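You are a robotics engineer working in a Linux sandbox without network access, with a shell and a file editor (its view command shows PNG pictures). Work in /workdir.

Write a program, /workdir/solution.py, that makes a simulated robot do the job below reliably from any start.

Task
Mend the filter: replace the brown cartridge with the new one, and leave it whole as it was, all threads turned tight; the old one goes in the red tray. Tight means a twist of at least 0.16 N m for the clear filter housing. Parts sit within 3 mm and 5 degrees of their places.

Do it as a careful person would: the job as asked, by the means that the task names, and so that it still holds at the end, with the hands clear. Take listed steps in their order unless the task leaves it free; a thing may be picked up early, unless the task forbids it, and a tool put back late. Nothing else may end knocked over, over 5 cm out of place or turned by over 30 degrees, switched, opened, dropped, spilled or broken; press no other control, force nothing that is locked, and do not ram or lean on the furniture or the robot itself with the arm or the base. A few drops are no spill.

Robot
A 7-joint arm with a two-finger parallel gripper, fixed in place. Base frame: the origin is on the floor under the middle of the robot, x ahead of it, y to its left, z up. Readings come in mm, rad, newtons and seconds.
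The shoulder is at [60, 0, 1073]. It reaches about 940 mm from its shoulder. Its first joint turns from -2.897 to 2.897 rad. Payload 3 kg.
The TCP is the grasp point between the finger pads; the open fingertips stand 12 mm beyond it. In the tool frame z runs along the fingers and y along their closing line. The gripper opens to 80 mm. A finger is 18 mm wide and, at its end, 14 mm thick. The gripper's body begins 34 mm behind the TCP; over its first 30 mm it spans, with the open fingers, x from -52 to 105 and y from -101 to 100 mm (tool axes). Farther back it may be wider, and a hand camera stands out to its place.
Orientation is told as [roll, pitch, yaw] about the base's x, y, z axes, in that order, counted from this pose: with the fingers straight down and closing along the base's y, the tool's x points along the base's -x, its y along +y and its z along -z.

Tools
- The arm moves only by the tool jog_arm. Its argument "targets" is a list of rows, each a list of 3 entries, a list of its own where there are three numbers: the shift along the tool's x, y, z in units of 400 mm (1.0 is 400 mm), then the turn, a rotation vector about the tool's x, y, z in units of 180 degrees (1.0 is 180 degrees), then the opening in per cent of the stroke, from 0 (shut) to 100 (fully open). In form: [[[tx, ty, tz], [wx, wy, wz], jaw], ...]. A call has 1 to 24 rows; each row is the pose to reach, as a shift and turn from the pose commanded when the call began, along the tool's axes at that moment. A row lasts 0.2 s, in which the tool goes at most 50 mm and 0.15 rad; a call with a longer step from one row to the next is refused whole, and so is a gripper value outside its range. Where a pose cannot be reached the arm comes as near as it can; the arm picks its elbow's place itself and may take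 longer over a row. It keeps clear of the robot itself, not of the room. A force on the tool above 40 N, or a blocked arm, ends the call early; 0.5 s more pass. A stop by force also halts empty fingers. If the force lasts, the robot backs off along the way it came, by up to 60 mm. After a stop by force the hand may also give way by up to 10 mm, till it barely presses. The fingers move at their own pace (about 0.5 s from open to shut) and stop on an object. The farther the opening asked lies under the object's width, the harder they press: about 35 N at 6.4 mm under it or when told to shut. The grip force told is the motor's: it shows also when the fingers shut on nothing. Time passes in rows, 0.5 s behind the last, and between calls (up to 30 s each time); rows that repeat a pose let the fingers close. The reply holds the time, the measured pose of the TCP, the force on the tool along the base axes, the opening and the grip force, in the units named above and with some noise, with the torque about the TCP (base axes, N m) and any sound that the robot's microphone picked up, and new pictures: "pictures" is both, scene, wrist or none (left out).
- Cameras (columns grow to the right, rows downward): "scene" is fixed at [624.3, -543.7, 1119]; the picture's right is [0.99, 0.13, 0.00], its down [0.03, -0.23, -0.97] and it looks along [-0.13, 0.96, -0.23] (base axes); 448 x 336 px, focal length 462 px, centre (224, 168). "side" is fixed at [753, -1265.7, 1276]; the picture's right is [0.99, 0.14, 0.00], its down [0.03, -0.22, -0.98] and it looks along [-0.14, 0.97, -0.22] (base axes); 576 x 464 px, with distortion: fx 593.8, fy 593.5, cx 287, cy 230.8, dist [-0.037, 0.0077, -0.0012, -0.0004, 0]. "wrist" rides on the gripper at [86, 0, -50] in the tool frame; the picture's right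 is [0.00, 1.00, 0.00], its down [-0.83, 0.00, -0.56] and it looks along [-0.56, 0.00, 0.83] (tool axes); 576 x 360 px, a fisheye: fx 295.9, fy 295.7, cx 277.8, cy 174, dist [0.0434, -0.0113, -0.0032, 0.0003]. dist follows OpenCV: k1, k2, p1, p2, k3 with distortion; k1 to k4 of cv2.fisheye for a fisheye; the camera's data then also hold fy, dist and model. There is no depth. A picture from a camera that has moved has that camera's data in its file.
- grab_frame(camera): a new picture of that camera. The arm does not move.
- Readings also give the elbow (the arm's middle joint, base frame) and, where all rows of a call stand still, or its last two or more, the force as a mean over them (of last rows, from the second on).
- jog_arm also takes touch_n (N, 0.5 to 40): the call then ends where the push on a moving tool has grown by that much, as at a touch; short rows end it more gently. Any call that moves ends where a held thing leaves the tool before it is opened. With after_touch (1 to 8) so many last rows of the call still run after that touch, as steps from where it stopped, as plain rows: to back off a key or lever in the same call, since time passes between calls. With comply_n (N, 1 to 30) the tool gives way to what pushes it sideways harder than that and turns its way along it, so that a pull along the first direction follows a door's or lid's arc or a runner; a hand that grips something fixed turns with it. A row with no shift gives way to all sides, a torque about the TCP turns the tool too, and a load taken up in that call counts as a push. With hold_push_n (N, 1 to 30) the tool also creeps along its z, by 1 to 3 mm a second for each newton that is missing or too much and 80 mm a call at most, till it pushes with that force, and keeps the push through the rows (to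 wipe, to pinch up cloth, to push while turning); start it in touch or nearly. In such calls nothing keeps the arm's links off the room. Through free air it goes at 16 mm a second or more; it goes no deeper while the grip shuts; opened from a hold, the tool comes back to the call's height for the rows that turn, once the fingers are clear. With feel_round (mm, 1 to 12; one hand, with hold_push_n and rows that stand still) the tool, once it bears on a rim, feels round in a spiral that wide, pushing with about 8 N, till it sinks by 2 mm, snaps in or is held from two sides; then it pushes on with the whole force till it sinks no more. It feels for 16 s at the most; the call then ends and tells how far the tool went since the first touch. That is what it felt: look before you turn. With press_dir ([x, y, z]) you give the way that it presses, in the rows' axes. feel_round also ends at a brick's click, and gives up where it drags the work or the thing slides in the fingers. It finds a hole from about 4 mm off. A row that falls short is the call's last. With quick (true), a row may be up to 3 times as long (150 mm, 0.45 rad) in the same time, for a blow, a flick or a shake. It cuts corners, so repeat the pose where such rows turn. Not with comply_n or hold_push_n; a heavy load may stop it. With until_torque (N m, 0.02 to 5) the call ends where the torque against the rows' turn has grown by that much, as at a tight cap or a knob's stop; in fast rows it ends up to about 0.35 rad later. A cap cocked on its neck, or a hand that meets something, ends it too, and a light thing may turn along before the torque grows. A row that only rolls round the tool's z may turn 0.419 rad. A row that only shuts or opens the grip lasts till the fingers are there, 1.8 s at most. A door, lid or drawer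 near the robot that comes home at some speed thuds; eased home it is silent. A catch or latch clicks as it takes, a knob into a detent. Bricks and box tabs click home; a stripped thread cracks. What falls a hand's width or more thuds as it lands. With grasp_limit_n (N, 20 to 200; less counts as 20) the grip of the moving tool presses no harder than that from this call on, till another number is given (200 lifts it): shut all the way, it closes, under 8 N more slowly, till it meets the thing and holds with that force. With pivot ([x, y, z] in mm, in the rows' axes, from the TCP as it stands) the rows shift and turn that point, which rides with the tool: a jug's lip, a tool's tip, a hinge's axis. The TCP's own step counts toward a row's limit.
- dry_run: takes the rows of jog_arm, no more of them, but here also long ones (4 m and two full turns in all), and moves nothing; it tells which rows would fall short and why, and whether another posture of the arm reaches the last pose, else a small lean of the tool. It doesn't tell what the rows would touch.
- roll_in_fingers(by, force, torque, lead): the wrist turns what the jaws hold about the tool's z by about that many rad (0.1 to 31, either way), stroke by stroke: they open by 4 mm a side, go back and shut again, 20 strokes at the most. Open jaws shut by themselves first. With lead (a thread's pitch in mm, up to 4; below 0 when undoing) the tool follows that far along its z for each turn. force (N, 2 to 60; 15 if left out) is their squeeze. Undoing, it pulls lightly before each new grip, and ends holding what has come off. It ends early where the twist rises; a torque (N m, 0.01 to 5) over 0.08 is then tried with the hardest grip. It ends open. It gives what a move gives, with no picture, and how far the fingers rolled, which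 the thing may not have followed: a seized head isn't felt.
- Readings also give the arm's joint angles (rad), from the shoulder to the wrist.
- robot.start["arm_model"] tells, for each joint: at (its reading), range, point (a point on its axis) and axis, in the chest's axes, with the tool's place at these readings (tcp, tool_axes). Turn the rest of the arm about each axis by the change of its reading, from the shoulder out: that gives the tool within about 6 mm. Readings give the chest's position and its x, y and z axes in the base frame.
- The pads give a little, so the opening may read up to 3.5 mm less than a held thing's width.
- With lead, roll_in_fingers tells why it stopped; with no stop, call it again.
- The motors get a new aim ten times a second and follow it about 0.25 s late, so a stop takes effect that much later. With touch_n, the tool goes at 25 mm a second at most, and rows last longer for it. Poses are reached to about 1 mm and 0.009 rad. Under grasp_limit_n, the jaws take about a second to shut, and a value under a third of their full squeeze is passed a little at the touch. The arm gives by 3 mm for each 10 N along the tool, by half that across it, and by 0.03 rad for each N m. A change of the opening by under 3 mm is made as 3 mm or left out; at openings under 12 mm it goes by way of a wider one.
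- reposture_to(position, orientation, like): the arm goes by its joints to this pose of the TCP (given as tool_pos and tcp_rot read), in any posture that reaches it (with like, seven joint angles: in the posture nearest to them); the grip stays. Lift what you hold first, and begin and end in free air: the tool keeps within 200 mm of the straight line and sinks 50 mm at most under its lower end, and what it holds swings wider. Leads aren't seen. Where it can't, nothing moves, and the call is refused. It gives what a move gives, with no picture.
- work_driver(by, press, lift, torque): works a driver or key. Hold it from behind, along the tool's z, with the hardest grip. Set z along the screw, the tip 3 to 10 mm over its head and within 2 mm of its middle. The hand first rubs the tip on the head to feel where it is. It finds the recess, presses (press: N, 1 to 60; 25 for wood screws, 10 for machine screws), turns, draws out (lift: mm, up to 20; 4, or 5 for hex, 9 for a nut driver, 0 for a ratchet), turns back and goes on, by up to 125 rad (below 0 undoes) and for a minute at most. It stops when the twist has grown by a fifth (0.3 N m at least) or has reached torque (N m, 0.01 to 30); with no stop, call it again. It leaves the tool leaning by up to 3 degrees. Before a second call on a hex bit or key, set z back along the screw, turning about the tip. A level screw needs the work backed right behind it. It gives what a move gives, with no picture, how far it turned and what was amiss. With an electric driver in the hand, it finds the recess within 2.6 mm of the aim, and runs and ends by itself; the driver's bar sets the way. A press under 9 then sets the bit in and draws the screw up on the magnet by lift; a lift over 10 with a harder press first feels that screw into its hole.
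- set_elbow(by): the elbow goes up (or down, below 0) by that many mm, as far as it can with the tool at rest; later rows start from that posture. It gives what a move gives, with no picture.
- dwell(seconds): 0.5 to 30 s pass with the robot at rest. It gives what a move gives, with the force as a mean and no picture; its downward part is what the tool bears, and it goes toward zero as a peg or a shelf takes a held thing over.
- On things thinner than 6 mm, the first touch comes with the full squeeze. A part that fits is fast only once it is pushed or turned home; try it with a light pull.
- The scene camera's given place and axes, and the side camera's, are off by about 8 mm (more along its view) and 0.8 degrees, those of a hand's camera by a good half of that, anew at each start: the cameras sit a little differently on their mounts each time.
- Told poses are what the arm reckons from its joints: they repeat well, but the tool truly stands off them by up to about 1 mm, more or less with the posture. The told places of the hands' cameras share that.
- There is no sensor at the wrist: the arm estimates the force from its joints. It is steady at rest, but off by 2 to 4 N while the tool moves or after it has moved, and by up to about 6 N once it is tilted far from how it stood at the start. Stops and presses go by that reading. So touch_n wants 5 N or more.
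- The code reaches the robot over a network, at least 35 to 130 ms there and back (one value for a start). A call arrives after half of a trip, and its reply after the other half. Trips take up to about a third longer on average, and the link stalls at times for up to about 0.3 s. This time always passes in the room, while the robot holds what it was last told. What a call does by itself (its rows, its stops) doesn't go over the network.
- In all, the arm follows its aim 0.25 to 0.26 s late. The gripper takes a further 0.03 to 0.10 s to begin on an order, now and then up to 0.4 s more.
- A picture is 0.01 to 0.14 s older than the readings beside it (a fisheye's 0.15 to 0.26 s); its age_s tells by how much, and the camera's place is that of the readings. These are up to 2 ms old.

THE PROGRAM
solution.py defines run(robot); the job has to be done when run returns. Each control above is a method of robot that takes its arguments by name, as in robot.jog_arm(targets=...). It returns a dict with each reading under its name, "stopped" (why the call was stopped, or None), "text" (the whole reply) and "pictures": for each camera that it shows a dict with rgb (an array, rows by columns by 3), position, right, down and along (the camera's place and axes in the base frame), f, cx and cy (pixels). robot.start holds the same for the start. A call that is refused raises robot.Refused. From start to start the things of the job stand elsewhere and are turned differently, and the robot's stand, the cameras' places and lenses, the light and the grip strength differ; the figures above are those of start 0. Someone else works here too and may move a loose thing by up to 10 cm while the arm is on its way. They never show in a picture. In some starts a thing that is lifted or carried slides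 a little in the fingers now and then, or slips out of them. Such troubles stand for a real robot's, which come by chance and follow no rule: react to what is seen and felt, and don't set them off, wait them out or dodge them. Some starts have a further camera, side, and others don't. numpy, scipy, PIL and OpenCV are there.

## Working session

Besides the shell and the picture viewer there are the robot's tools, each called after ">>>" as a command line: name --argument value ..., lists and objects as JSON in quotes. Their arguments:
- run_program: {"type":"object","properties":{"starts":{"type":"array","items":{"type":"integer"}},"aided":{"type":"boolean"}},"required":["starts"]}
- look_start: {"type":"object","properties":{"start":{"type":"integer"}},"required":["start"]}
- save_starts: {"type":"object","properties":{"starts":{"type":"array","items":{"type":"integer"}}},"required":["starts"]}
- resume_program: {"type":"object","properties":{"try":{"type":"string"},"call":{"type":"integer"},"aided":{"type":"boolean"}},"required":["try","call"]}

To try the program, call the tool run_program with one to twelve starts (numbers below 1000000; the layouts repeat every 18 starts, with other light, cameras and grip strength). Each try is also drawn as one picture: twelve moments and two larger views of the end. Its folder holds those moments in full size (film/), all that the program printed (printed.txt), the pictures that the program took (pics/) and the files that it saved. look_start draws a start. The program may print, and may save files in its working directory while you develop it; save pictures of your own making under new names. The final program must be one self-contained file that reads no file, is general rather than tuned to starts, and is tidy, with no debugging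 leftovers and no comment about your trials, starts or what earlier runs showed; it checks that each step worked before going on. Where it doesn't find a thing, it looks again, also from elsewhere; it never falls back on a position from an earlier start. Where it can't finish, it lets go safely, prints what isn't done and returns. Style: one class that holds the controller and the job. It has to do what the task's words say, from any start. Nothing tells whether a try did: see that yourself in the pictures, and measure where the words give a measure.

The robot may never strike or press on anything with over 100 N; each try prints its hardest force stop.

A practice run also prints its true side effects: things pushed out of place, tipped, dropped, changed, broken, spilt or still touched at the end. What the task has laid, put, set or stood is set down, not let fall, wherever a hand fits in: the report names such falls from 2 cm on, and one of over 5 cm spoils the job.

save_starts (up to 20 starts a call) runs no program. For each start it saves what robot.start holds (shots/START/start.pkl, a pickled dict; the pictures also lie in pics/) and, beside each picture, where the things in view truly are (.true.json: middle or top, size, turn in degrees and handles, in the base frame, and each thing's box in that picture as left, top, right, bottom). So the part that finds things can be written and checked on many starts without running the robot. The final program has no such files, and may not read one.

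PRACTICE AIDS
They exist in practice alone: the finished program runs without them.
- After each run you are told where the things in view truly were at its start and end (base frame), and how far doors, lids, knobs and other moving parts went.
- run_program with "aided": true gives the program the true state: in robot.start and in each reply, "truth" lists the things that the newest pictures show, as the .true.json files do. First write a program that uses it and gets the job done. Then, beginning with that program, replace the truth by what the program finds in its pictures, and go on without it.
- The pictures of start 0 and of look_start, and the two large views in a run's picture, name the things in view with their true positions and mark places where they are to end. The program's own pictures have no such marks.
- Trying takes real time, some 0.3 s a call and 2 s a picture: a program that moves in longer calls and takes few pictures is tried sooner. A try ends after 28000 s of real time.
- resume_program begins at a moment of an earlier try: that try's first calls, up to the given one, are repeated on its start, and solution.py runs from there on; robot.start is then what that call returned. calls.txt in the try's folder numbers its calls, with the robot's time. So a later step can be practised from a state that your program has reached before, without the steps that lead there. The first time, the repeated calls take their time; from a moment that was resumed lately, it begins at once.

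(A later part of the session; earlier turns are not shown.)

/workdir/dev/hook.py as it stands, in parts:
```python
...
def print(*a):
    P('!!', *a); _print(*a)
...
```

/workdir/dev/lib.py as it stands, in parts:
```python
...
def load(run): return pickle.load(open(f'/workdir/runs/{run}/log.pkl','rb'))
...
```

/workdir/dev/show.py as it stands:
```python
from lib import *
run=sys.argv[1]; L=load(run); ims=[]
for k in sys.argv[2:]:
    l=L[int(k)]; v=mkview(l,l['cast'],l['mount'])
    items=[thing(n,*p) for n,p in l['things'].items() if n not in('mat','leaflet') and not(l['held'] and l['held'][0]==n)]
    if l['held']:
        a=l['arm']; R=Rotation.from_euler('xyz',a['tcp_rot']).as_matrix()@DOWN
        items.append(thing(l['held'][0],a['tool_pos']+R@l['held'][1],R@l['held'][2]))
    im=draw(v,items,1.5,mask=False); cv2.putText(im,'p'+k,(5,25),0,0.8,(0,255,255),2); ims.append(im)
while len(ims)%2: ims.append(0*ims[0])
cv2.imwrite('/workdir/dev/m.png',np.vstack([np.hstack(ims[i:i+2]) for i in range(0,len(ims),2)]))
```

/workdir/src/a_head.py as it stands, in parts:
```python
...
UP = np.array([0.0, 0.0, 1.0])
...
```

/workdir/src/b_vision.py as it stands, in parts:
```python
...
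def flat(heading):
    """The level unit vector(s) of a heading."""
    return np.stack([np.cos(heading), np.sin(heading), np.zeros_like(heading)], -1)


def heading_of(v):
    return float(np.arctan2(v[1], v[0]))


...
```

>>> run_program --starts '[2,3,9,5,7,8,10,11,12,14,15,16]' --aided true

```text
start 2: the program ran to its end; ended at 387 s after 218 calls; force stops 0; side effects: none; picture: runs/023_start2/film.png
truly, at the start (base frame, mm): new cartridge middle [470.0, 681.0, 789.0], turned -107.0 degrees; clear filter housing middle [576.0, 470.0, 830.0], turned -45.0 degrees; brown cartridge middle [576.0, 470.0, 823.0], turned -45.0 degrees; red tray top [721.0, 332.0, 742.0], turned -45.0 degrees
truly, at the end (base frame, mm): new cartridge middle [578.0, 470.0, 823.0], turned -38.0 degrees; clear filter housing middle [578.0, 471.0, 830.0], turned 6.0 degrees; brown cartridge middle [721.0, 332.0, 793.0], turned -47.0 degrees; red tray top [722.0, 333.0, 742.0], turned -45.0 degrees; filter foot middle [590.0, 465.0, 771.0], turned -46.0 degrees; blue filter mat middle [580.0, 474.0, 734.0], turned -45.0 degrees
The filter is mended.
END t=387 calls=218 pics=28 cpu=13

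start 3: the program ran to its end; ended at 362 s after 219 calls; force stops 0; side effects: none; picture: runs/023_start3/film.png
truly, at the start (base frame, mm): new cartridge middle [504.0, 514.0, 789.0], turned 59.0 degrees; clear filter housing middle [612.0, 435.0, 830.0], turned -45.0 degrees; brown cartridge middle [612.0, 435.0, 823.0], turned -45.0 degrees; red tray top [757.0, 297.0, 742.0], turned -45.0 degrees
truly, at the end (base frame, mm): new cartridge middle [612.0, 434.0, 823.0], turned 62.0 degrees; clear filter housing middle [612.0, 434.0, 830.0], turned 3.0 degrees; brown cartridge middle [757.0, 296.0, 793.0], turned -46.0 degrees; red tray top [757.0, 297.0, 742.0], turned -45.0 degrees; filter foot middle [624.0, 429.0, 771.0], turned -45.0 degrees; blue filter mat middle [615.0, 438.0, 734.0], turned -45.0 degrees
The filter is mended.
END t=362 calls=219 pics=28 cpu=13

start 9: the program ran to its end; ended at 448 s after 261 calls; force stops 0; side effects: none; picture: runs/023_start9/film.png
truly, at the start (base frame, mm): new cartridge middle [514.0, 671.0, 750.0], turned -45.0 degrees; clear filter housing middle [506.0, 470.0, 830.0], turned -45.0 degrees; brown cartridge middle [506.0, 470.0, 823.0], turned -45.0 degrees; red tray top [651.0, 332.0, 742.0], turned -45.0 degrees
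truly, at the end (base frame, mm): new cartridge middle [504.0, 470.0, 823.0], turned -70.0 degrees; clear filter housing middle [505.0, 470.0, 830.0], turned -5.0 degrees; brown cartridge middle [650.0, 333.0, 793.0], turned -47.0 degrees; red tray top [650.0, 332.0, 742.0], turned -45.0 degrees; filter foot middle [517.0, 464.0, 771.0], turned -45.0 degrees; blue filter mat middle [509.0, 474.0, 734.0], turned -45.0 degrees
The filter is mended.
END t=448 calls=261 pics=36 cpu=17

start 5: the program ran to its end; ended at 410 s after 224 calls; force stops 0; side effects: none; picture: runs/023_start5/film.png
truly, at the start (base frame, mm): new cartridge middle [381.0, 586.0, 789.0], turned -99.0 degrees; clear filter housing middle [541.0, 435.0, 830.0], turned -45.0 degrees; brown cartridge middle [541.0, 435.0, 823.0], turned -45.0 degrees; red tray top [686.0, 297.0, 742.0], turned -45.0 degrees; filter foot middle [553.0, 429.0, 771.0], turned -45.0 degrees; blue filter mat middle [544.0, 438.0, 734.0], turned -45.0 degrees
truly, at the end (base frame, mm): new cartridge middle [539.0, 435.0, 823.0], turned -99.0 degrees; clear filter housing middle [539.0, 435.0, 830.0], turned -9.0 degrees; brown cartridge middle [687.0, 297.0, 793.0], turned -48.0 degrees; red tray top [685.0, 297.0, 742.0], turned -45.0 degrees; filter foot middle [551.0, 429.0, 771.0], turned -46.0 degrees; blue filter mat middle [544.0, 438.0, 734.0], turned -45.0 degrees
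The filter is mended.
END t=410 calls=224 pics=28 cpu=15

start 7: the program ran to its end; ended at 409 s after 269 calls; force stops 0; side effects: none; picture: runs/023_start7/film.png
truly, at the start (base frame, mm): new cartridge middle [284.0, 556.0, 789.0], turned 140.0 degrees; clear filter housing middle [470.0, 435.0, 830.0], turned -45.0 degrees; brown cartridge middle [470.0, 435.0, 823.0], turned -45.0 degrees; red tray top [615.0, 297.0, 742.0], turned -45.0 degrees
truly, at the end (base frame, mm): new cartridge middle [472.0, 435.0, 823.0], turned 147.0 degrees; clear filter housing middle [472.0, 436.0, 830.0], turned 6.0 degrees; brown cartridge middle [615.0, 295.0, 793.0], turned -49.0 degrees; red tray top [616.0, 297.0, 742.0], turned -45.0 degrees; filter foot middle [484.0, 430.0, 771.0], turned -45.0 degrees; blue filter mat middle [475.0, 439.0, 734.0], turned -45.0 degrees
The filter is mended.
END t=409 calls=269 pics=28 cpu=14

start 8: the program ran to its end; ended at 272 s after 149 calls; force stops 0; side effects: tap filter housing on the floor; picture: runs/023_start8/film.png
truly, at the start (base frame, mm): new cartridge middle [514.0, 674.0, 789.0], turned 144.0 degrees; clear filter housing middle [612.0, 506.0, 830.0], turned -45.0 degrees; brown cartridge middle [612.0, 506.0, 823.0], turned -45.0 degrees; red tray top [757.0, 368.0, 742.0], turned -45.0 degrees; filter foot middle [624.0, 500.0, 771.0], turned -45.0 degrees; blue filter mat middle [615.0, 509.0, 734.0], turned -45.0 degrees
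truly, at the end (base frame, mm): new cartridge middle [613.0, 507.0, 823.0], turned 145.0 degrees; clear filter housing middle [247.0, 422.0, 29.0], turned -69.0 degrees; brown cartridge middle [756.0, 367.0, 793.0], turned -44.0 degrees; red tray top [757.0, 368.0, 742.0], turned -45.0 degrees; filter foot middle [625.0, 500.0, 771.0], turned -44.0 degrees; blue filter mat middle [615.0, 509.0, 734.0], turned -45.0 degrees; tap filter leaflet middle [750.0, 747.0, 863.0], turned -51.0 degrees; red tray middle [757.0, 368.0, 753.0], turned -45.0 degrees
Setback: the housing did not stay as it was set down.
Not done: screw the housing on tight.
END t=272 calls=149 pics=28 cpu=37

start 10: the program ran to its end; ended at 391 s after 238 calls; force stops 0; side effects: none; picture: runs/023_start10/film.png
truly, at the start (base frame, mm): new cartridge middle [288.0, 578.0, 789.0], turned -26.0 degrees; clear filter housing middle [470.0, 506.0, 830.0], turned -45.0 degrees; brown cartridge middle [470.0, 506.0, 823.0], turned -45.0 degrees; red tray top [615.0, 368.0, 742.0], turned -45.0 degrees; red tray middle [615.0, 368.0, 753.0], turned -45.0 degrees
truly, at the end (base frame, mm): new cartridge middle [470.0, 505.0, 823.0], turned -37.0 degrees; clear filter housing middle [470.0, 505.0, 830.0], turned -38.0 degrees; brown cartridge middle [618.0, 365.0, 793.0], turned -77.0 degrees; red tray top [615.0, 367.0, 742.0], turned -45.0 degrees; filter foot middle [482.0, 498.0, 771.0], turned -47.0 degrees; blue filter mat middle [474.0, 509.0, 734.0], turned -45.0 degrees
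Setback: the housing does not go down into its place.
Setback: the housing does not go down into its place.
Setback: the housing does not go down into its place.
The filter is mended.
END t=391 calls=238 pics=32 cpu=16

start 11: the program ran to its end; ended at 370 s after 219 calls; force stops 0; side effects: none; picture: runs/023_start11/film.png
truly, at the start (base frame, mm): new cartridge middle [421.0, 614.0, 789.0], turned -158.0 degrees; clear filter housing middle [506.0, 541.0, 830.0], turned -45.0 degrees; brown cartridge middle [506.0, 541.0, 823.0], turned -45.0 degrees; red tray top [651.0, 403.0, 742.0], turned -45.0 degrees
truly, at the end (base frame, mm): new cartridge middle [506.0, 542.0, 823.0], turned -168.0 degrees; clear filter housing middle [506.0, 542.0, 830.0], turned 20.0 degrees; brown cartridge middle [651.0, 402.0, 793.0], turned -47.0 degrees; red tray top [651.0, 404.0, 742.0], turned -45.0 degrees; filter foot middle [518.0, 536.0, 771.0], turned -45.0 degrees; blue filter mat middle [509.0, 545.0, 734.0], turned -45.0 degrees
The filter is mended.
END t=370 calls=219 pics=28 cpu=15

start 12: the program ran to its end; ended at 363 s after 199 calls; force stops 0; side effects: none; picture: runs/023_start12/film.png
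truly, at the start (base frame, mm): new cartridge middle [386.0, 653.0, 789.0], turned 16.0 degrees; clear filter housing middle [576.0, 541.0, 830.0], turned -45.0 degrees; brown cartridge middle [576.0, 541.0, 823.0], turned -45.0 degrees; red tray top [721.0, 403.0, 742.0], turned -45.0 degrees
truly, at the end (base frame, mm): new cartridge middle [577.0, 541.0, 823.0], turned 115.0 degrees; clear filter housing middle [577.0, 541.0, 830.0], turned 56.0 degrees; brown cartridge middle [722.0, 404.0, 793.0], turned -45.0 degrees; red tray top [721.0, 403.0, 742.0], turned -45.0 degrees; filter foot middle [590.0, 535.0, 771.0], turned -44.0 degrees; blue filter mat middle [580.0, 545.0, 734.0], turned -45.0 degrees
The filter is mended.
END t=363 calls=199 pics=28 cpu=14

start 14: the program ran to its end; ended at 457 s after 270 calls; force stops 0; side effects: none; picture: runs/023_start14/film.png
truly, at the start (base frame, mm): new cartridge middle [548.0, 141.0, 750.0], turned -89.0 degrees; clear filter housing middle [690.0, -75.0, 830.0], turned -90.0 degrees; brown cartridge middle [690.0, -75.0, 823.0], turned -90.0 degrees; red tray top [695.0, -275.0, 742.0], turned -90.0 degrees; filter foot middle [695.0, -87.0, 771.0], turned -90.0 degrees; blue filter mat middle [695.0, -75.0, 734.0], turned -90.0 degrees
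truly, at the end (base frame, mm): new cartridge middle [692.0, -74.0, 823.0], turned -144.0 degrees; clear filter housing middle [692.0, -74.0, 830.0], turned -125.0 degrees; brown cartridge middle [696.0, -274.0, 793.0], turned -92.0 degrees; red tray top [696.0, -275.0, 742.0], turned -90.0 degrees; filter foot middle [696.0, -87.0, 771.0], turned -91.0 degrees; blue filter mat middle [696.0, -75.0, 734.0], turned -90.0 degrees
Setback: the new cartridge slipped out of the fingers.
Setback: the new cartridge slipped out of the fingers.
The filter is mended.
END t=457 calls=270 pics=40 cpu=25

start 15: the program ran to its end; ended at 359 s after 219 calls; force stops 0; side effects: none; picture: runs/023_start15/film.png
truly, at the start (base frame, mm): new cartridge middle [503.0, 474.0, 789.0], turned 140.0 degrees; clear filter housing middle [541.0, 364.0, 830.0], turned -45.0 degrees; brown cartridge middle [541.0, 364.0, 823.0], turned -45.0 degrees; red tray top [686.0, 226.0, 742.0], turned -45.0 degrees
truly, at the end (base frame, mm): new cartridge middle [542.0, 365.0, 823.0], turned 128.0 degrees; clear filter housing middle [542.0, 365.0, 830.0], turned 32.0 degrees; brown cartridge middle [684.0, 225.0, 793.0], turned -47.0 degrees; red tray top [686.0, 226.0, 742.0], turned -45.0 degrees; filter foot middle [554.0, 358.0, 771.0], turned -47.0 degrees; blue filter mat middle [545.0, 368.0, 734.0], turned -45.0 degrees
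The filter is mended.
END t=359 calls=219 pics=28 cpu=14

start 16: the program ran to its end; ended at 387 s after 222 calls; force stops 0; side effects: none; picture: runs/023_start16/film.png
truly, at the start (base frame, mm): new cartridge middle [366.0, 436.0, 789.0], turned -103.0 degrees; clear filter housing middle [506.0, 400.0, 830.0], turned -45.0 degrees; brown cartridge middle [506.0, 400.0, 823.0], turned -45.0 degrees; red tray top [651.0, 262.0, 742.0], turned -45.0 degrees
truly, at the end (base frame, mm): new cartridge middle [506.0, 400.0, 823.0], turned -101.0 degrees; clear filter housing middle [506.0, 400.0, 830.0], turned 6.0 degrees; brown cartridge middle [650.0, 261.0, 793.0], turned -49.0 degrees; red tray top [651.0, 262.0, 742.0], turned -45.0 degrees; filter foot middle [518.0, 394.0, 771.0], turned -45.0 degrees; blue filter mat middle [509.0, 403.0, 734.0], turned -45.0 degrees
truly, parts that move: pizza box lid flap turns from 90 (shut) to 0 (open) degrees: 0 at the start, 0 to 0 on the way, 0 at the end
The filter is mended.
END t=387 calls=222 pics=28 cpu=14
```

```bash
cd /workdir; grep -v "^  #" runs/023_start8/trace.txt | cut -c1-230 | head -48; sed -n '/fit_part housing/,/review/p' runs/023_start8/trace.txt | cut -c1-260
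```

```text
> get_bearings cpu 1
> locate leaflet cpu 3
   note True p2 leaflet [748.06 747.24 873.02] [ 0.63 -0.77  0.  ] 0.69 
   top 899.2 seen 907.5578474044218
> locate leaflet cpu 6
   note True p5 leaflet [753.   748.53 862.81] [ 0.63 -0.77  0.  ] 0.62 true [750.0, 747.0, 863.0] tilt 0 yaw -51.0
> locate tray cpu 7
   note True p5 tray [757.11 368.07 768.18] [0.71 0.71 0.  ] 1.00 true [757.0, 368.0, 753.0] tilt 0 yaw -45.0
> locate new cartridge cpu 7
   note True p5 new cartridge [514.34 675.75 789.46] [0. 0. 1.] 0.80 true [514.0, 674.0, 789.0] tilt 0 yaw 144.0
   mount [ 0.59 -2.45 -9.13] [ 0.12 -0.08  0.05] foot [612.1  506.44 738.2 ] true [612.0, 506.0, 830.0] tilt 0 yaw -45.0
> tell_ends new cartridge cpu 13
   note True p6 new cartridge [514.67 674.46 789.43] [0. 0. 1.] 0.88 true [514.0, 674.0, 789.0] tilt 0 yaw 144.0
   ends new cartridge [514.67 674.46 789.43] [0. 0. 1.] 0.88 true [514.0, 674.0, 789.0] tilt 0 yaw 144.0
> take_housing_off cpu 13
> approach housing -0.26 0.0 cpu 13
   note True p7 housing [611.97 506.17 829.91] [0. 0. 1.] 0.82 true [612.0, 506.0, 830.0] tilt 0 yaw -45.0
   note True p8 housing [611.9  506.25 829.73] [0. 0. 1.] 0.89 true [612.0, 506.0, 830.0] tilt 0 yaw -45.0
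> carry cpu 13
   held p9 housing [  0.2   -0.24 125.86] [-0.  0. -1.] -> [  0.2   -0.24 125.86] [-0.  0. -1.] 0.75 [363.38 684.88 818.15] true [363.0, 685.0, 818.0] tilt 1 yaw 16.0
   lowered 8.3
   note False p10 housing [363.19 686.47 799.86] [0. 0. 1.] 0.08 true [215.0, 654.0, 759.0] tilt 90 yaw 42.0
!! Setback: the housing did not stay as it was set down.
> review cpu 14
   note True p13 foot [612.59 506.35 765.16] [0. 0. 1.] 0.94 true [625.0, 500.0, 771.0] tilt 0 yaw -44.0
   note True p13 tray [756.91 368.04 768.29] [0.7  0.71 0.  ] 0.93 true [757.0, 368.0, 753.0] tilt 0 yaw -45.0
   note False p13 housing [366.57 678.55 799.76] [0. 0. 1.] 0.06 true [247.0, 422.0, 29.0] tilt 90 yaw -69.0
> locate housing cpu 14
   note False p13 housing [739.3   75.73 760.47] [ 0.97 -0.23  0.06] 0.37 true [247.0, 422.0, 29.0] tilt 90 yaw -69.0
   note True p13 new cartridge [514.47 676.69 789.43] [0. 0. 1.] 0.79 true [514.0, 674.0, 789.0] tilt 0 yaw 144.0
   note True p13 brown cartridge [614.61 506.5  823.7 ] [0. 0. 1.] 0.77 true [613.0, 506.0, 823.0] tilt 0 yaw -44.0
> locate housing cpu 21
   note False p16 housing [1115.18  377.16  762.56] [ 0.99  0.04 -0.12] 0.48 true [247.0, 422.0, 29.0] tilt 90 yaw -69.0
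> locate housing cpu 29
   note False p19 housing [608.92 453.49 828.23] [0. 0. 1.] 0.38 true [247.0, 422.0, 29.0] tilt 90 yaw -69.0
> bin_old cpu 36
> approach brown cartridge 0.74 0.15 cpu 36
   note True p20 brown cartridge [613.3  506.97 823.61] [0. 0. 1.] 0.99 true [613.0, 506.0, 823.0] tilt 0 yaw -44.0
   note True p21 brown cartridge [613.32 506.84 823.36] [0. 0. 1.] 1.00 true [613.0, 506.0, 823.0] tilt 0 yaw -44.0
> carry tray cpu 37
   held p22 brown cartridge [12.82 -0.04 82.15] [-0.16  0.   -0.99] -> [12.82 -0.04 82.15] [-0.16  0.   -0.99] 0.94 [756.18 368.69 838.46] true [756.0, 368.0, 839.0] tilt 0 yaw -44.0
   note True p22 tray [755.89 367.33 768.29] [0.71 0.71 0.  ] 1.00 true [757.0, 368.0, 753.0] tilt 0 yaw -45.0
   lowered -0.2
   note True p23 brown cartridge [756.95 367.77 793.85] [0. 0. 1.] 0.95 true [756.0, 367.0, 793.0] tilt 0 yaw -44.0
> fit_part new cartridge cpu 37
> approach new cartridge 0.98 0.3 cpu 37
   note True p24 new cartridge [515.05 675.58 789.43] [0. 0. 1.] 0.94 true [514.0, 674.0, 789.0] tilt 0 yaw 144.0
   note True p25 new cartridge [513.66 673.37 789.55] [0. 0. 1.] 0.96 true [514.0, 674.0, 789.0] tilt 0 yaw 144.0
```

```bash
cd /workdir; sed -n '/fit_part housing/,/screw_housing_on/p' runs/023_start10/trace.txt | cut -c1-240;  grep -v "^  #" runs/023_start14/trace.txt | cut -c1-230 | sed -n '12,70p'
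```

```text
> fit_part housing cpu 14
> approach housing 1.19 0.0 cpu 14
  #135 t226.5 n13  [332.9, 684.6, 938.3] [0.002, 0.0, 1.196] F [1.5, 1.7, -0.8] Tz -0.01 w 79.8 q7 0.23  
  #136 t227.2 n1  [332.9, 684.6, 938.4] [0.002, 0.0, 1.196] F [1.5, 1.9, -1.1] Tz -0.01 w 79.8 q7 0.23  
  #137 pic 23
   note True p23 housing [333.07 684.97 825.37] [-0. -0.  1.] 0.71 true [334.0, 687.0, 807.0] tilt 0 yaw -47.0
  #138 t228.3 n2  [332.2, 684.8, 921.5] [0.002, 0.0, 1.196] F [0.1, -0.2, 1.0] Tz -0.07 w 79.8 q7 0.23  
  #139 t230.7 n9 {'touch_n': 9} [332.6, 685.2, 882.2] [0.002, 0.0, 1.196] F [-1.8, 0.3, -0.9] Tz -0.04 w 79.8 q7 0.24  
  #140 t231.4 n1  [332.7, 685.1, 882.3] [0.002, 0.0, 1.196] F [-1.7, 0.2, -0.6] Tz -0.04 w 79.8 q7 0.24  
  #141 pic 24
   note True p24 housing [332.96 685.2  825.54] [-0. -0.  1.] 0.82 true [334.0, 687.0, 807.0] tilt 0 yaw -47.0
  #142 t232.5 n2 {'touch_n': 9} [332.6, 685.2, 882.3] [0.002, -0.001, 1.187] F [-1.8, 0.2, -0.4] Tz -0.04 w 79.8 q7 0.25  
  #143 t233.8 n3  [333.3, 685.1, 881.4] [0.0, -0.001, 1.187] F [-1.2, 0.1, -0.1] Tz 0.0 w 57.0 q7 0.25  
> carry foot cpu 15
  #144 t238.9 n22  [428.4, 560.0, 905.5] [0.0, -0.007, 1.328] F [-0.1, -1.6, -0.6] Tz -0.1 w 57.0 q7 -0.06  
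  #145 t243.7 n21  [470.7, 504.8, 1018.4] [-0.007, -0.002, 1.388] F [-1.1, 1.5, -0.4] Tz -0.08 w 57.0 q7 -0.28  
  #146 t244.4 n1  [470.6, 504.8, 1018.2] [-0.009, 0.0, 1.388] F [-1.1, 1.0, -0.7] Tz -0.08 w 57.0 q7 -0.28  
  #147 pic 25
   held p25 housing [  0.16   0.36 125.36] [-0.  0. -1.] -> [-37.89   1.4  136.34] [ 0.28 -0.01 -0.96] 0.78 [473.98 523.18 948.64] true [475.0, 525.0, 947.0] tilt 16 yaw -34.0
   note True p25 foot [469.8  504.07 765.14] [0. 0. 1.] 0.88 true [483.0, 500.0, 771.0] tilt 0 yaw -45.0
  #148 t246.0 n4  [471.4, 504.5, 1034.6] [0.001, 0.283, 1.388] F [0.2, 1.0, -2.1] Tz -0.09 w 57.0 q7 -0.25  
  #149 t250.9 n22 {'touch_n': 7} [471.0, 505.3, 947.1] [0.002, 0.276, 1.388] F [0.1, 0.1, 1.0] Tz 0.11 w 57.0 q7 -0.21  
  #150 t253.1 n8 {'touch_n': 7} [471.5, 504.7, 918.5] [0.002, 0.276, 1.386] F [0.0, 1.6, -0.3] Tz -0.01 w 57.0 q7 -0.19  
  #151 t254.7 n13 {'touch_n': 6} [471.6, 505.6, 916.2] [0.0, 0.276, 1.386] F [0.3, 1.1, 0.9] Tz 0.08 w 57.0 q7 -0.19 stopped in row 5: the force on the tool changed by as much a 
   lowered 5.5
  #152 t265.6 n2 {'hold_push_n': 8, 'feel_round': 5, 'press_dir': [-0.2725092262198797, -0.0, 0.9621531695239807]} [470.2, 505.4, 911.9] [-0.009, 0.272, 1.388] F [2.0, 3.6, 1.3] Tz -0.16 w 57.0 q7 -0.19 stopped in row 2: it sank and bears a
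  #153 t267.0 n9 {'touch_n': 6} [470.3, 505.5, 911.9] [-0.007, 0.272, 1.388] F [0.2, 0.8, 1.8] Tz -0.14 w 57.0 q7 -0.19 stopped in row 4: the force on the tool changed by as much a 
   lowered 1.2
  #154 t268.4 n3  [470.0, 504.6, 911.7] [0.002, 0.271, 1.39] F [-0.2, 0.4, 1.9] Tz -0.09 w 80.1 q7 -0.20  
  #155 t269.7 n4  [469.7, 504.6, 966.4] [0.002, 0.271, 1.39] F [-0.3, -1.0, 0.3] Tz -0.05 w 80.1 q7 -0.23  
  #156 t270.5 n1  [469.7, 504.6, 966.2] [0.002, 0.271, 1.39] F [-0.3, -1.2, 0.3] Tz -0.06 w 80.1 q7 -0.23  
  #157 pic 26
   note True p26 housing [470.45 504.6  838.61] [0. 0. 1.] 0.85 true [471.0, 505.0, 839.0] tilt 0 yaw -36.0
> screw_housing_on cpu 15
> tell_ends new cartridge cpu 11
   note True p6 new cartridge [545.77 141.98 751.78] [ 1.    0.02 -0.02] 0.87 true [548.0, 141.0, 750.0] tilt 90 yaw -89.0
   ends new cartridge [545.77 141.98 751.78] [-1.   -0.02  0.02] 0.00 true [548.0, 141.0, 750.0] tilt 90 yaw -89.0
> stand_up new cartridge cpu 11
> approach new cartridge 3.16 -0.7 cpu 12
   note True p7 new cartridge [547.2  142.18 751.66] [-1.   -0.02 -0.01] 0.90 true [548.0, 141.0, 750.0] tilt 90 yaw -89.0
   note True p8 new cartridge [545.85 142.14 753.21] [-1.   -0.02  0.01] 0.78 true [548.0, 141.0, 750.0] tilt 90 yaw -89.0
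> carry cpu 12
!! Setback: the new cartridge slipped out of the fingers.
> review cpu 12
   note True p11 foot [691.57 -74.57 765.73] [0. 0. 1.] 0.99 true [695.0, -87.0, 771.0] tilt 0 yaw -90.0
   note True p11 tray [ 696.1  -274.89  768.61] [1. 0. 0.] 0.97 true [695.0, -275.0, 753.0] tilt 0 yaw -90.0
   note True p11 housing [691.14 -74.44 830.37] [0. 0. 1.] 0.86 true [690.0, -75.0, 830.0] tilt 0 yaw -90.0
> locate new cartridge cpu 12
   note True p11 new cartridge [626.72 186.2  757.29] [ 0.06  1.   -0.  ] 0.83 true [625.0, 185.0, 757.0] tilt 91 yaw 173.0
> tell_ends new cartridge cpu 17
   note True p12 new cartridge [626.73 185.94 756.92] [ 0.05  1.   -0.02] 0.76 true [625.0, 185.0, 757.0] tilt 91 yaw 173.0
   ends new cartridge [626.73 185.94 756.92] [ 0.05  1.   -0.02] 0.76 true [625.0, 185.0, 757.0] tilt 91 yaw 173.0
> stand_up new cartridge cpu 17
> approach new cartridge 1.52 -0.6 cpu 17
   note True p13 new cartridge [626.67 186.67 758.43] [ 0.05  1.   -0.  ] 0.94 true [625.0, 185.0, 757.0] tilt 91 yaw 173.0
   note True p14 new cartridge [626.83 187.98 760.51] [ 0.05  1.   -0.01] 0.74 true [625.0, 185.0, 757.0] tilt 91 yaw 173.0
> carry cpu 18
!! Setback: the new cartridge slipped out of the fingers.
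> review cpu 18
   note True p17 foot [691.5  -74.38 765.72] [0. 0. 1.] 0.99 true [695.0, -87.0, 771.0] tilt 0 yaw -90.0
   note True p17 tray [ 695.87 -274.42  768.63] [1. 0. 0.] 0.95 true [695.0, -275.0, 753.0] tilt 0 yaw -90.0
   note True p17 housing [691.13 -74.38 830.37] [0. 0. 1.] 0.85 true [690.0, -75.0, 830.0] tilt 0 yaw -90.0
> locate new cartridge cpu 18
   note True p17 new cartridge [668.17 155.88 790.25] [0. 0. 1.] 0.89 true [667.0, 155.0, 789.0] tilt 0 yaw -151.0
> tell_ends new cartridge cpu 22
   note True p18 new cartridge [668.51 155.08 790.67] [0. 0. 1.] 0.86 true [667.0, 155.0, 789.0] tilt 0 yaw -151.0
   ends new cartridge [668.51 155.08 790.67] [0. 0. 1.] 0.86 true [667.0, 155.0, 789.0] tilt 0 yaw -151.0
> take_housing_off cpu 22
> approach housing -1.12 0.0 cpu 23
   note True p19 housing [691.27 -74.44 830.36] [0. 0. 1.] 0.82 true [690.0, -75.0, 830.0] tilt 0 yaw -90.0
   note True p20 housing [691.25 -74.45 830.17] [0. 0. 1.] 0.90 true [690.0, -75.0, 830.0] tilt 0 yaw -90.0
> carry cpu 23
   held p21 housing [ -0.42   0.29 126.44] [ 0. -0. -1.] -> [ -0.42   0.29 126.44] [ 0. -0. -1.] 0.88 [748.07  80.62 826.26] true [747.0, 81.0, 825.0] tilt 0 yaw -124.0
   lowered -0.2
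   note True p22 housing [748.35  82.51 808.33] [0. 0. 1.] 0.89 true [747.0, 82.0, 807.0] tilt 0 yaw -124.0
> bin_old cpu 23
> approach brown cartridge -0.12 0.0 cpu 23
   note True p23 brown cartridge [689.58 -73.84 824.21] [0. 0. 1.] 0.98 true [691.0, -74.0, 823.0] tilt 0 yaw -90.0
   note True p24 brown cartridge [690.59 -74.14 824.27] [0. 0. 1.] 1.00 true [691.0, -74.0, 823.0] tilt 0 yaw -90.0
> carry tray cpu 23
   held p25 brown cartridge [-0.53 -0.38 83.43] [ 0.  0. -1.] -> [-0.53 -0.38 83.43] [ 0.  0. -1.] 0.93 [ 695.55 -274.58  838.47] true [696.0, -274.0, 838.0] tilt 1 yaw -92.0
   note True p25 tray [ 694.8  -274.43  768.64] [ 1. -0.  0.] 1.00 true [695.0, -275.0, 753.0] tilt 0 yaw -90.0
   lowered -0.3
   note True p26 brown cartridge [ 697.35 -274.1   794.09] [0. 0. 1.] 0.93 true [695.0, -274.0, 793.0] tilt 0 yaw -92.0
> fit_part new cartridge cpu 23
> approach new cartridge -0.75 0.0 cpu 23
   note True p27 new cartridge [669.17 154.78 790.77] [0. 0. 1.] 0.93 true [667.0, 155.0, 789.0] tilt 0 yaw -151.0
   note True p28 new cartridge [668.92 155.06 790.84] [0. 0. 1.] 0.92 true [667.0, 155.0, 789.0] tilt 0 yaw -151.0
> carry foot cpu 24
   held p29 new cartridge [ 0.24  0.14 82.86] [ 0.  0. -1.] -> [ 0.24  0.14 82.86] [ 0.  0. -1.] 0.78 [691.12 -74.3  862.54] true [690.0, -74.0, 861.0] tilt 0 yaw -143.0
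   note True p29 foot [692.35 -74.42 765.6 ] [0. 0. 1.] 1.00 true [695.0, -87.0, 771.0] tilt 0 yaw -90.0
   lowered 0.5
   note True p30 new cartridge [693.16 -74.59 824.15] [0. 0. 1.] 0.84 true [691.0, -74.0, 823.0] tilt 0 yaw -143.0
```

```bash
cd /workdir; grep -v "^  #" runs/023_start10/trace.txt | cut -c1-230 | sed -n '14,62p'; sed -n '/> carry cpu/,/review/p' runs/023_start8/trace.txt | cut -c1-200 | head -20; cd dev; python3 show.py 023_start8 9 10
```

```text
   ends new cartridge [288.48 576.79 789.74] [0. 0. 1.] 0.65 true [288.0, 578.0, 789.0] tilt 0 yaw -26.0
> take_housing_off cpu 11
> approach housing -0.11 0.0 cpu 11
   note True p7 housing [469.9 504.7 829.8] [0. 0. 1.] 0.86 true [470.0, 506.0, 830.0] tilt 0 yaw -45.0
   note True p8 housing [469.78 505.11 829.79] [0. 0. 1.] 0.93 true [470.0, 506.0, 830.0] tilt 0 yaw -45.0
> carry cpu 11
   held p9 housing [ -0.71  -0.24 126.15] [ 0.  0. -1.] -> [ -0.71  -0.24 126.15] [ 0.  0. -1.] 0.74 [344.56 689.05 825.85] true [347.0, 685.0, 809.0] tilt 4 yaw 24.0
   lowered 17.7
!! Setback: the housing does not go down into its place.
> free_hand cpu 12
> carry cpu 12
   held p10 housing [ -0.71  -0.24 126.15] [ 0.  0. -1.] -> [ -0.71  -0.24 126.15] [ 0.  0. -1.] 0.74 [344.3  689.73 825.75] true [347.0, 686.0, 809.0] tilt 4 yaw 24.0
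   lowered 17.9
!! Setback: the housing does not go down into its place.
> free_hand cpu 12
> carry cpu 12
   held p11 housing [ -0.71  -0.24 126.15] [ 0.  0. -1.] -> [ -0.71  -0.24 126.15] [ 0.  0. -1.] 0.80 [344.37 690.61 825.64] true [339.0, 690.0, 809.0] tilt 4 yaw -47.0
   lowered 18.0
!! Setback: the housing does not go down into its place.
> free_hand cpu 12
> review cpu 12
   note True p14 foot [469.94 504.17 765.3 ] [0. 0. 1.] 0.97 true [482.0, 500.0, 771.0] tilt 0 yaw -45.0
   note True p14 tray [615.37 365.72 768.29] [0.71 0.71 0.  ] 0.98 true [615.0, 368.0, 753.0] tilt 0 yaw -45.0
   note True p14 housing [333.15 686.1  825.75] [-0. -0.  1.] 0.54 true [334.0, 687.0, 807.0] tilt 0 yaw -47.0
   note True p14 new cartridge [287.63 577.28 789.85] [0. 0. 1.] 0.62 true [289.0, 578.0, 789.0] tilt 0 yaw -26.0
   note True p14 brown cartridge [470.46 504.59 823.39] [0. 0. 1.] 0.90 true [470.0, 505.0, 823.0] tilt 0 yaw -45.0
> bin_old cpu 13
> approach brown cartridge -0.11 0.0 cpu 13
   note True p15 brown cartridge [471.35 504.97 823.18] [0. 0. 1.] 0.97 true [470.0, 505.0, 823.0] tilt 0 yaw -45.0
   note True p16 brown cartridge [468.81 504.92 823.16] [0. 0. 1.] 0.99 true [470.0, 505.0, 823.0] tilt 0 yaw -45.0
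> carry tray cpu 14
   held p17 brown cartridge [ 0.37 -0.47 83.04] [-0.01  0.   -1.  ] -> [ 0.37 -0.47 83.04] [-0.01  0.   -1.  ] 0.90 [615.68 365.83 837.26] true [617.0, 365.0, 838.0] tilt 0 yaw -77.0
   note True p17 tray [616.81 364.84 768.29] [0.71 0.71 0.  ] 1.00 true [615.0, 368.0, 753.0] tilt 0 yaw -45.0
   lowered -0.7
   note True p18 brown cartridge [619.45 363.64 793.89] [0. 0. 1.] 0.91 true [618.0, 365.0, 793.0] tilt 0 yaw -77.0
> fit_part new cartridge cpu 14
> approach new cartridge 1.2 0.0 cpu 14
   note True p19 new cartridge [288.23 577.89 789.85] [0. 0. 1.] 0.79 true [289.0, 578.0, 789.0] tilt 0 yaw -26.0
   note True p20 new cartridge [288.23 577.98 789.67] [0. 0. 1.] 0.86 true [289.0, 578.0, 789.0] tilt 0 yaw -26.0
> carry foot cpu 14
   held p21 new cartridge [ 0.1   0.25 83.13] [ 0. -0. -1.] -> [ 0.1   0.25 83.13] [ 0. -0. -1.] 0.79 [470.64 504.09 861.37] true [471.0, 504.0, 861.0] tilt 0 yaw -30.0
   note True p21 foot [470.3  504.85 765.15] [0. 0. 1.] 0.94 true [482.0, 500.0, 771.0] tilt 0 yaw -45.0
   lowered 0.1
   note True p22 new cartridge [470.39 505.72 823.83] [0. 0. 1.] 0.84 true [470.0, 506.0, 823.0] tilt 0 yaw -30.0
> fit_part housing cpu 14
> approach housing 1.19 0.0 cpu 14
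   note True p23 housing [333.07 684.97 825.37] [-0. -0.  1.] 0.71 true [334.0, 687.0, 807.0] tilt 0 yaw -47.0
   note True p24 housing [332.96 685.2  825.54] [-0. -0.  1.] 0.82 true [334.0, 687.0, 807.0] tilt 0 yaw -47.0
> carry foot cpu 15
> carry cpu 13
  #65 t129.9 n22  [555.7, 547.1, 961.9] [0.002, 0.002, -2.559] F [-0.2, 0.7, -0.8] Tz 0.07 w 57.1 q7 -2.65  
  #66 t134.9 n22  [450.2, 623.0, 882.4] [0.0, 0.0, -2.601] F [0.0, 0.4, -2.6] Tz 0.01 w 57.1 q7 -2.40  
  #67 t137.9 n12  [364.1, 685.1, 874.3] [-0.002, -0.014, -2.628] F [0.4, 0.3, -0.2] Tz 0.1 w 57.1 q7 -2.25  
  #68 t138.6 n1  [364.2, 685.1, 874.5] [-0.002, -0.012, -2.63] F [0.4, 0.3, -0.1] Tz 0.1 w 57.1 q7 -2.25  
  #69 pic 9
   held p9 housing [  0.2   -0.24 125.86] [-0.  0. -1.] -> [  0.2   -0.24 125.86] [-0.  0. -1.] 0.75 [363.38 684.88 818.15] true [363.0, 685.0, 818.0] tilt 1 yaw 16.0
  #70 t139.7 n2  [364.9, 684.5, 874.3] [0.0, 0.0, -2.63] F [0.4, -0.1, 0.1] Tz 0.05 w 57.1 q7 -2.24  
  #71 t141.1 n4 {'touch_n': 7} [364.8, 684.2, 864.2] [0.0, -0.002, -2.63] F [0.1, 0.1, 0.2] Tz -0.05 w 57.1 q7 -2.24  
  #72 t142.6 n14 {'touch_n': 6} [364.5, 684.3, 864.2] [0.002, -0.002, -2.63] F [0.0, -0.8, 1.0] Tz -0.05 w 57.1 q7 -2.24 stopped in row 5: the force on the tool changed by as much a 
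   lowered 8.3
  #73 t143.9 n3  [364.5, 684.3, 864.1] [0.002, -0.002, -2.63] F [0.1, -0.3, 0.1] Tz -0.03 w 80.1 q7 -2.24  
  #74 t145.3 n4  [365.3, 684.2, 919.1] [0.002, -0.002, -2.63] F [-0.1, -0.7, -0.2] Tz -0.12 w 80.1 q7 -2.25  
  #75 t146.1 n1  [365.3, 684.2, 919.0] [0.002, -0.002, -2.63] F [0.0, -0.7, -0.2] Tz -0.12 w 80.1 q7 -2.25  
  #76 pic 10
   note False p10 housing [363.19 686.47 799.86] [0. 0. 1.] 0.08 true [215.0, 654.0, 759.0] tilt 90 yaw 42.0
!! Setback: the housing did not stay as it was set down.
> review cpu 14
```

View /workdir/dev/m.png

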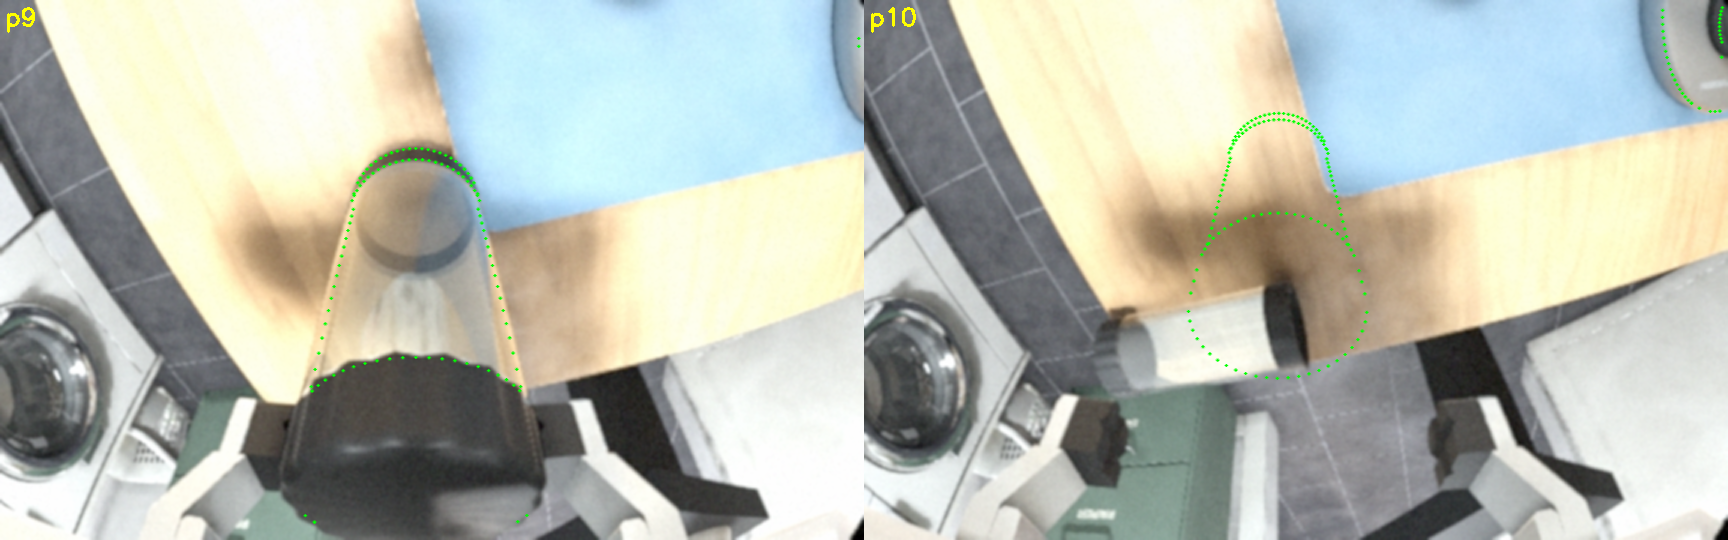

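```bash
cd /workdir/dev; cat lib.py; cat > matchk.py <<'EOF'
from lib import *
import glob
for d in sorted(glob.glob('/workdir/runs/%s_start*' % sys.argv[1])):
    L = load(d.split('/')[-1]); l = L[7]
    tr = {}
    for q in L:
        for t in q['truth']: tr.setdefault(t['name'], t)
    m = [t for k, t in tr.items() if 'mat' in k and 'centre' in t][0]
    b, a = l['things']['mat']; e = b - m['centre']; u = flat(np.radians(m['yaw'])); 
    E = l['edges']; c = np.array(m['centre'])
    ext = []
    for dirn in (u, -u, np.cross(UP, u), -np.cross(UP, u)):
        s = np.arange(0, 900, 5.)[:, None] * dirn + c
        ext.append(int(5 * ((-(s[:, :2] @ E[:, :2].T + E[:, 2]).max(-1)) > 0).sum()))
    print(d.split('/')[-1], 'err along %.1f across %.1f z %.1f ang %.1f' % (e @ u, e @ np.cross(UP, u), e[2] - 4, np.degrees((heading_of(a) - np.radians(m['yaw']) + np.pi / 2) % np.pi - np.pi / 2)), m['size'], ext, np.round(l['cast'], 2))
EOF
python3 matchk.py 023; python3 show.py 023_start10 9 23 24 25
```

```text
import pickle,glob,os,sys,time
import numpy as np, cv2
for f in ('a_head','b_vision','c_find'): exec(compile(open(f'/workdir/src/{f}.py').read(),f,'exec'))
DOWN=np.diag([-1.,1.,-1.])
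np.set_printoptions(precision=2,suppress=True,linewidth=200)
def load(run): return pickle.load(open(f'/workdir/runs/{run}/log.pkl','rb'))
def tr(L,name):
    for l in L[::-1]:
        for t in l.get('truth',[]):
            if name in t['name'] and 'centre' in t: return t
def mkview(l,cast=(0,0),mount=None):
    v=view_of(l['pictures']['wrist'],cast,mount); a=l.get('arm',l)
    mask_hand(v,np.array(a['tool_pos']),Rotation.from_euler('xyz',a['tcp_rot']).as_matrix()@DOWN,a['grip_width']); return v
def draw(v,items,k=2,box=None,g=0.7,mask=True):
    im=(255*(np.clip(v.rgb,0,255)/255)**g)[:,:,::-1].astype(np.uint8).copy()
    if mask: im[v.usable<0.5]=im[v.usable<0.5]//2+np.array([60,0,60],np.uint8)
    im=cv2.resize(im,None,fx=k,fy=k,interpolation=cv2.INTER_CUBIC)
    for it in items:
        others=[o for o in items if o is not it and not isinstance(o.shape,Plate)]
        for c,P,N,D in outline(it.shape,it.base[None],it.axis[None],v.eye,10):
            ok=(D[0]>0)&in_sight(v,P[0],others)
            for q in project(v,P[0][ok]):
                cv2.circle(im,tuple(int(x) for x in np.round(((q+.5)*k-.5)*8)),8,(0,255,0),-1,cv2.LINE_AA,3)
    if box: im=im[int(box[1]*k):int(box[3]*k),int(box[0]*k):int(box[2]*k)]
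    return im
import json
TT=json.load(open('/workdir/dev/truth.json'))
def true(s):
    T=TT[str(s%18)]; H=T['clear filter housing']; u=flat(np.radians(H['yaw'])); v=np.cross(UP,u); f=np.array([*H['centre'][:2],738.])
    return SimpleNamespace(u=u,v=v,foot=f,mat=f+5*v,tray=np.array([*T['red tray'].get('top',T['red tray'].get('centre'))[:2],768.]),new=T.get('new cartridge'))
023_start10 err along 0.7 across -0.5 z 0.2 ang -0.0 [560.0, 170.0, 8.0] [475, 470, 495, 215] [0.17 0.  ]
023_start11 err along -0.8 across 0.5 z 0.8 ang -0.7 [560.0, 170.0, 8.0] [470, 470, 505, 205] [0.06 0.  ]
023_start12 err along 0.6 across -0.6 z 0.9 ang -0.5 [560.0, 170.0, 8.0] [485, 470, 460, 215] [-0.01  0.02]
023_start14 err along -0.2 across 1.0 z 0.7 ang -0.2 [560.0, 170.0, 8.0] [470, 475, 515, 220] [-0.    0.01]
023_start15 err along 1.3 across 1.2 z 0.5 ang -0.2 [560.0, 170.0, 8.0] [465, 470, 475, 215] [ 0.04 -0.01]
023_start16 err along -9.1 across 14.7 z -0.3 ang -0.0 [560.0, 170.0, 8.0] [465, 475, 500, 210] [0.03 0.01]
023_start2 err along 0.6 across 1.6 z -0.1 ang -0.1 [560.0, 170.0, 8.0] [470, 470, 500, 215] [0.04 0.01]
023_start3 err along 0.7 across -0.1 z 0.9 ang 0.1 [560.0, 170.0, 8.0] [465, 460, 505, 205] [-0.  0.]
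023_start5 err along 0.6 across 0.2 z -0.8 ang -0.3 [560.0, 170.0, 8.0] [475, 470, 430, 215] [ 0.   -0.01]
023_start7 err along -11.9 across 2.1 z 0.4 ang -0.1 [560.0, 170.0, 8.0] [465, 485, 495, 220] [ 0.   -0.01]
023_start8 err along 10.9 across 1.9 z 0.2 ang -0.3 [560.0, 170.0, 8.0] [455, 455, 500, 210] [-0.16  0.04]
023_start9 err along -1.0 across -0.7 z 0.2 ang -0.3 [560.0, 170.0, 8.0] [485, 480, 500, 225] [0.08 0.02]
```

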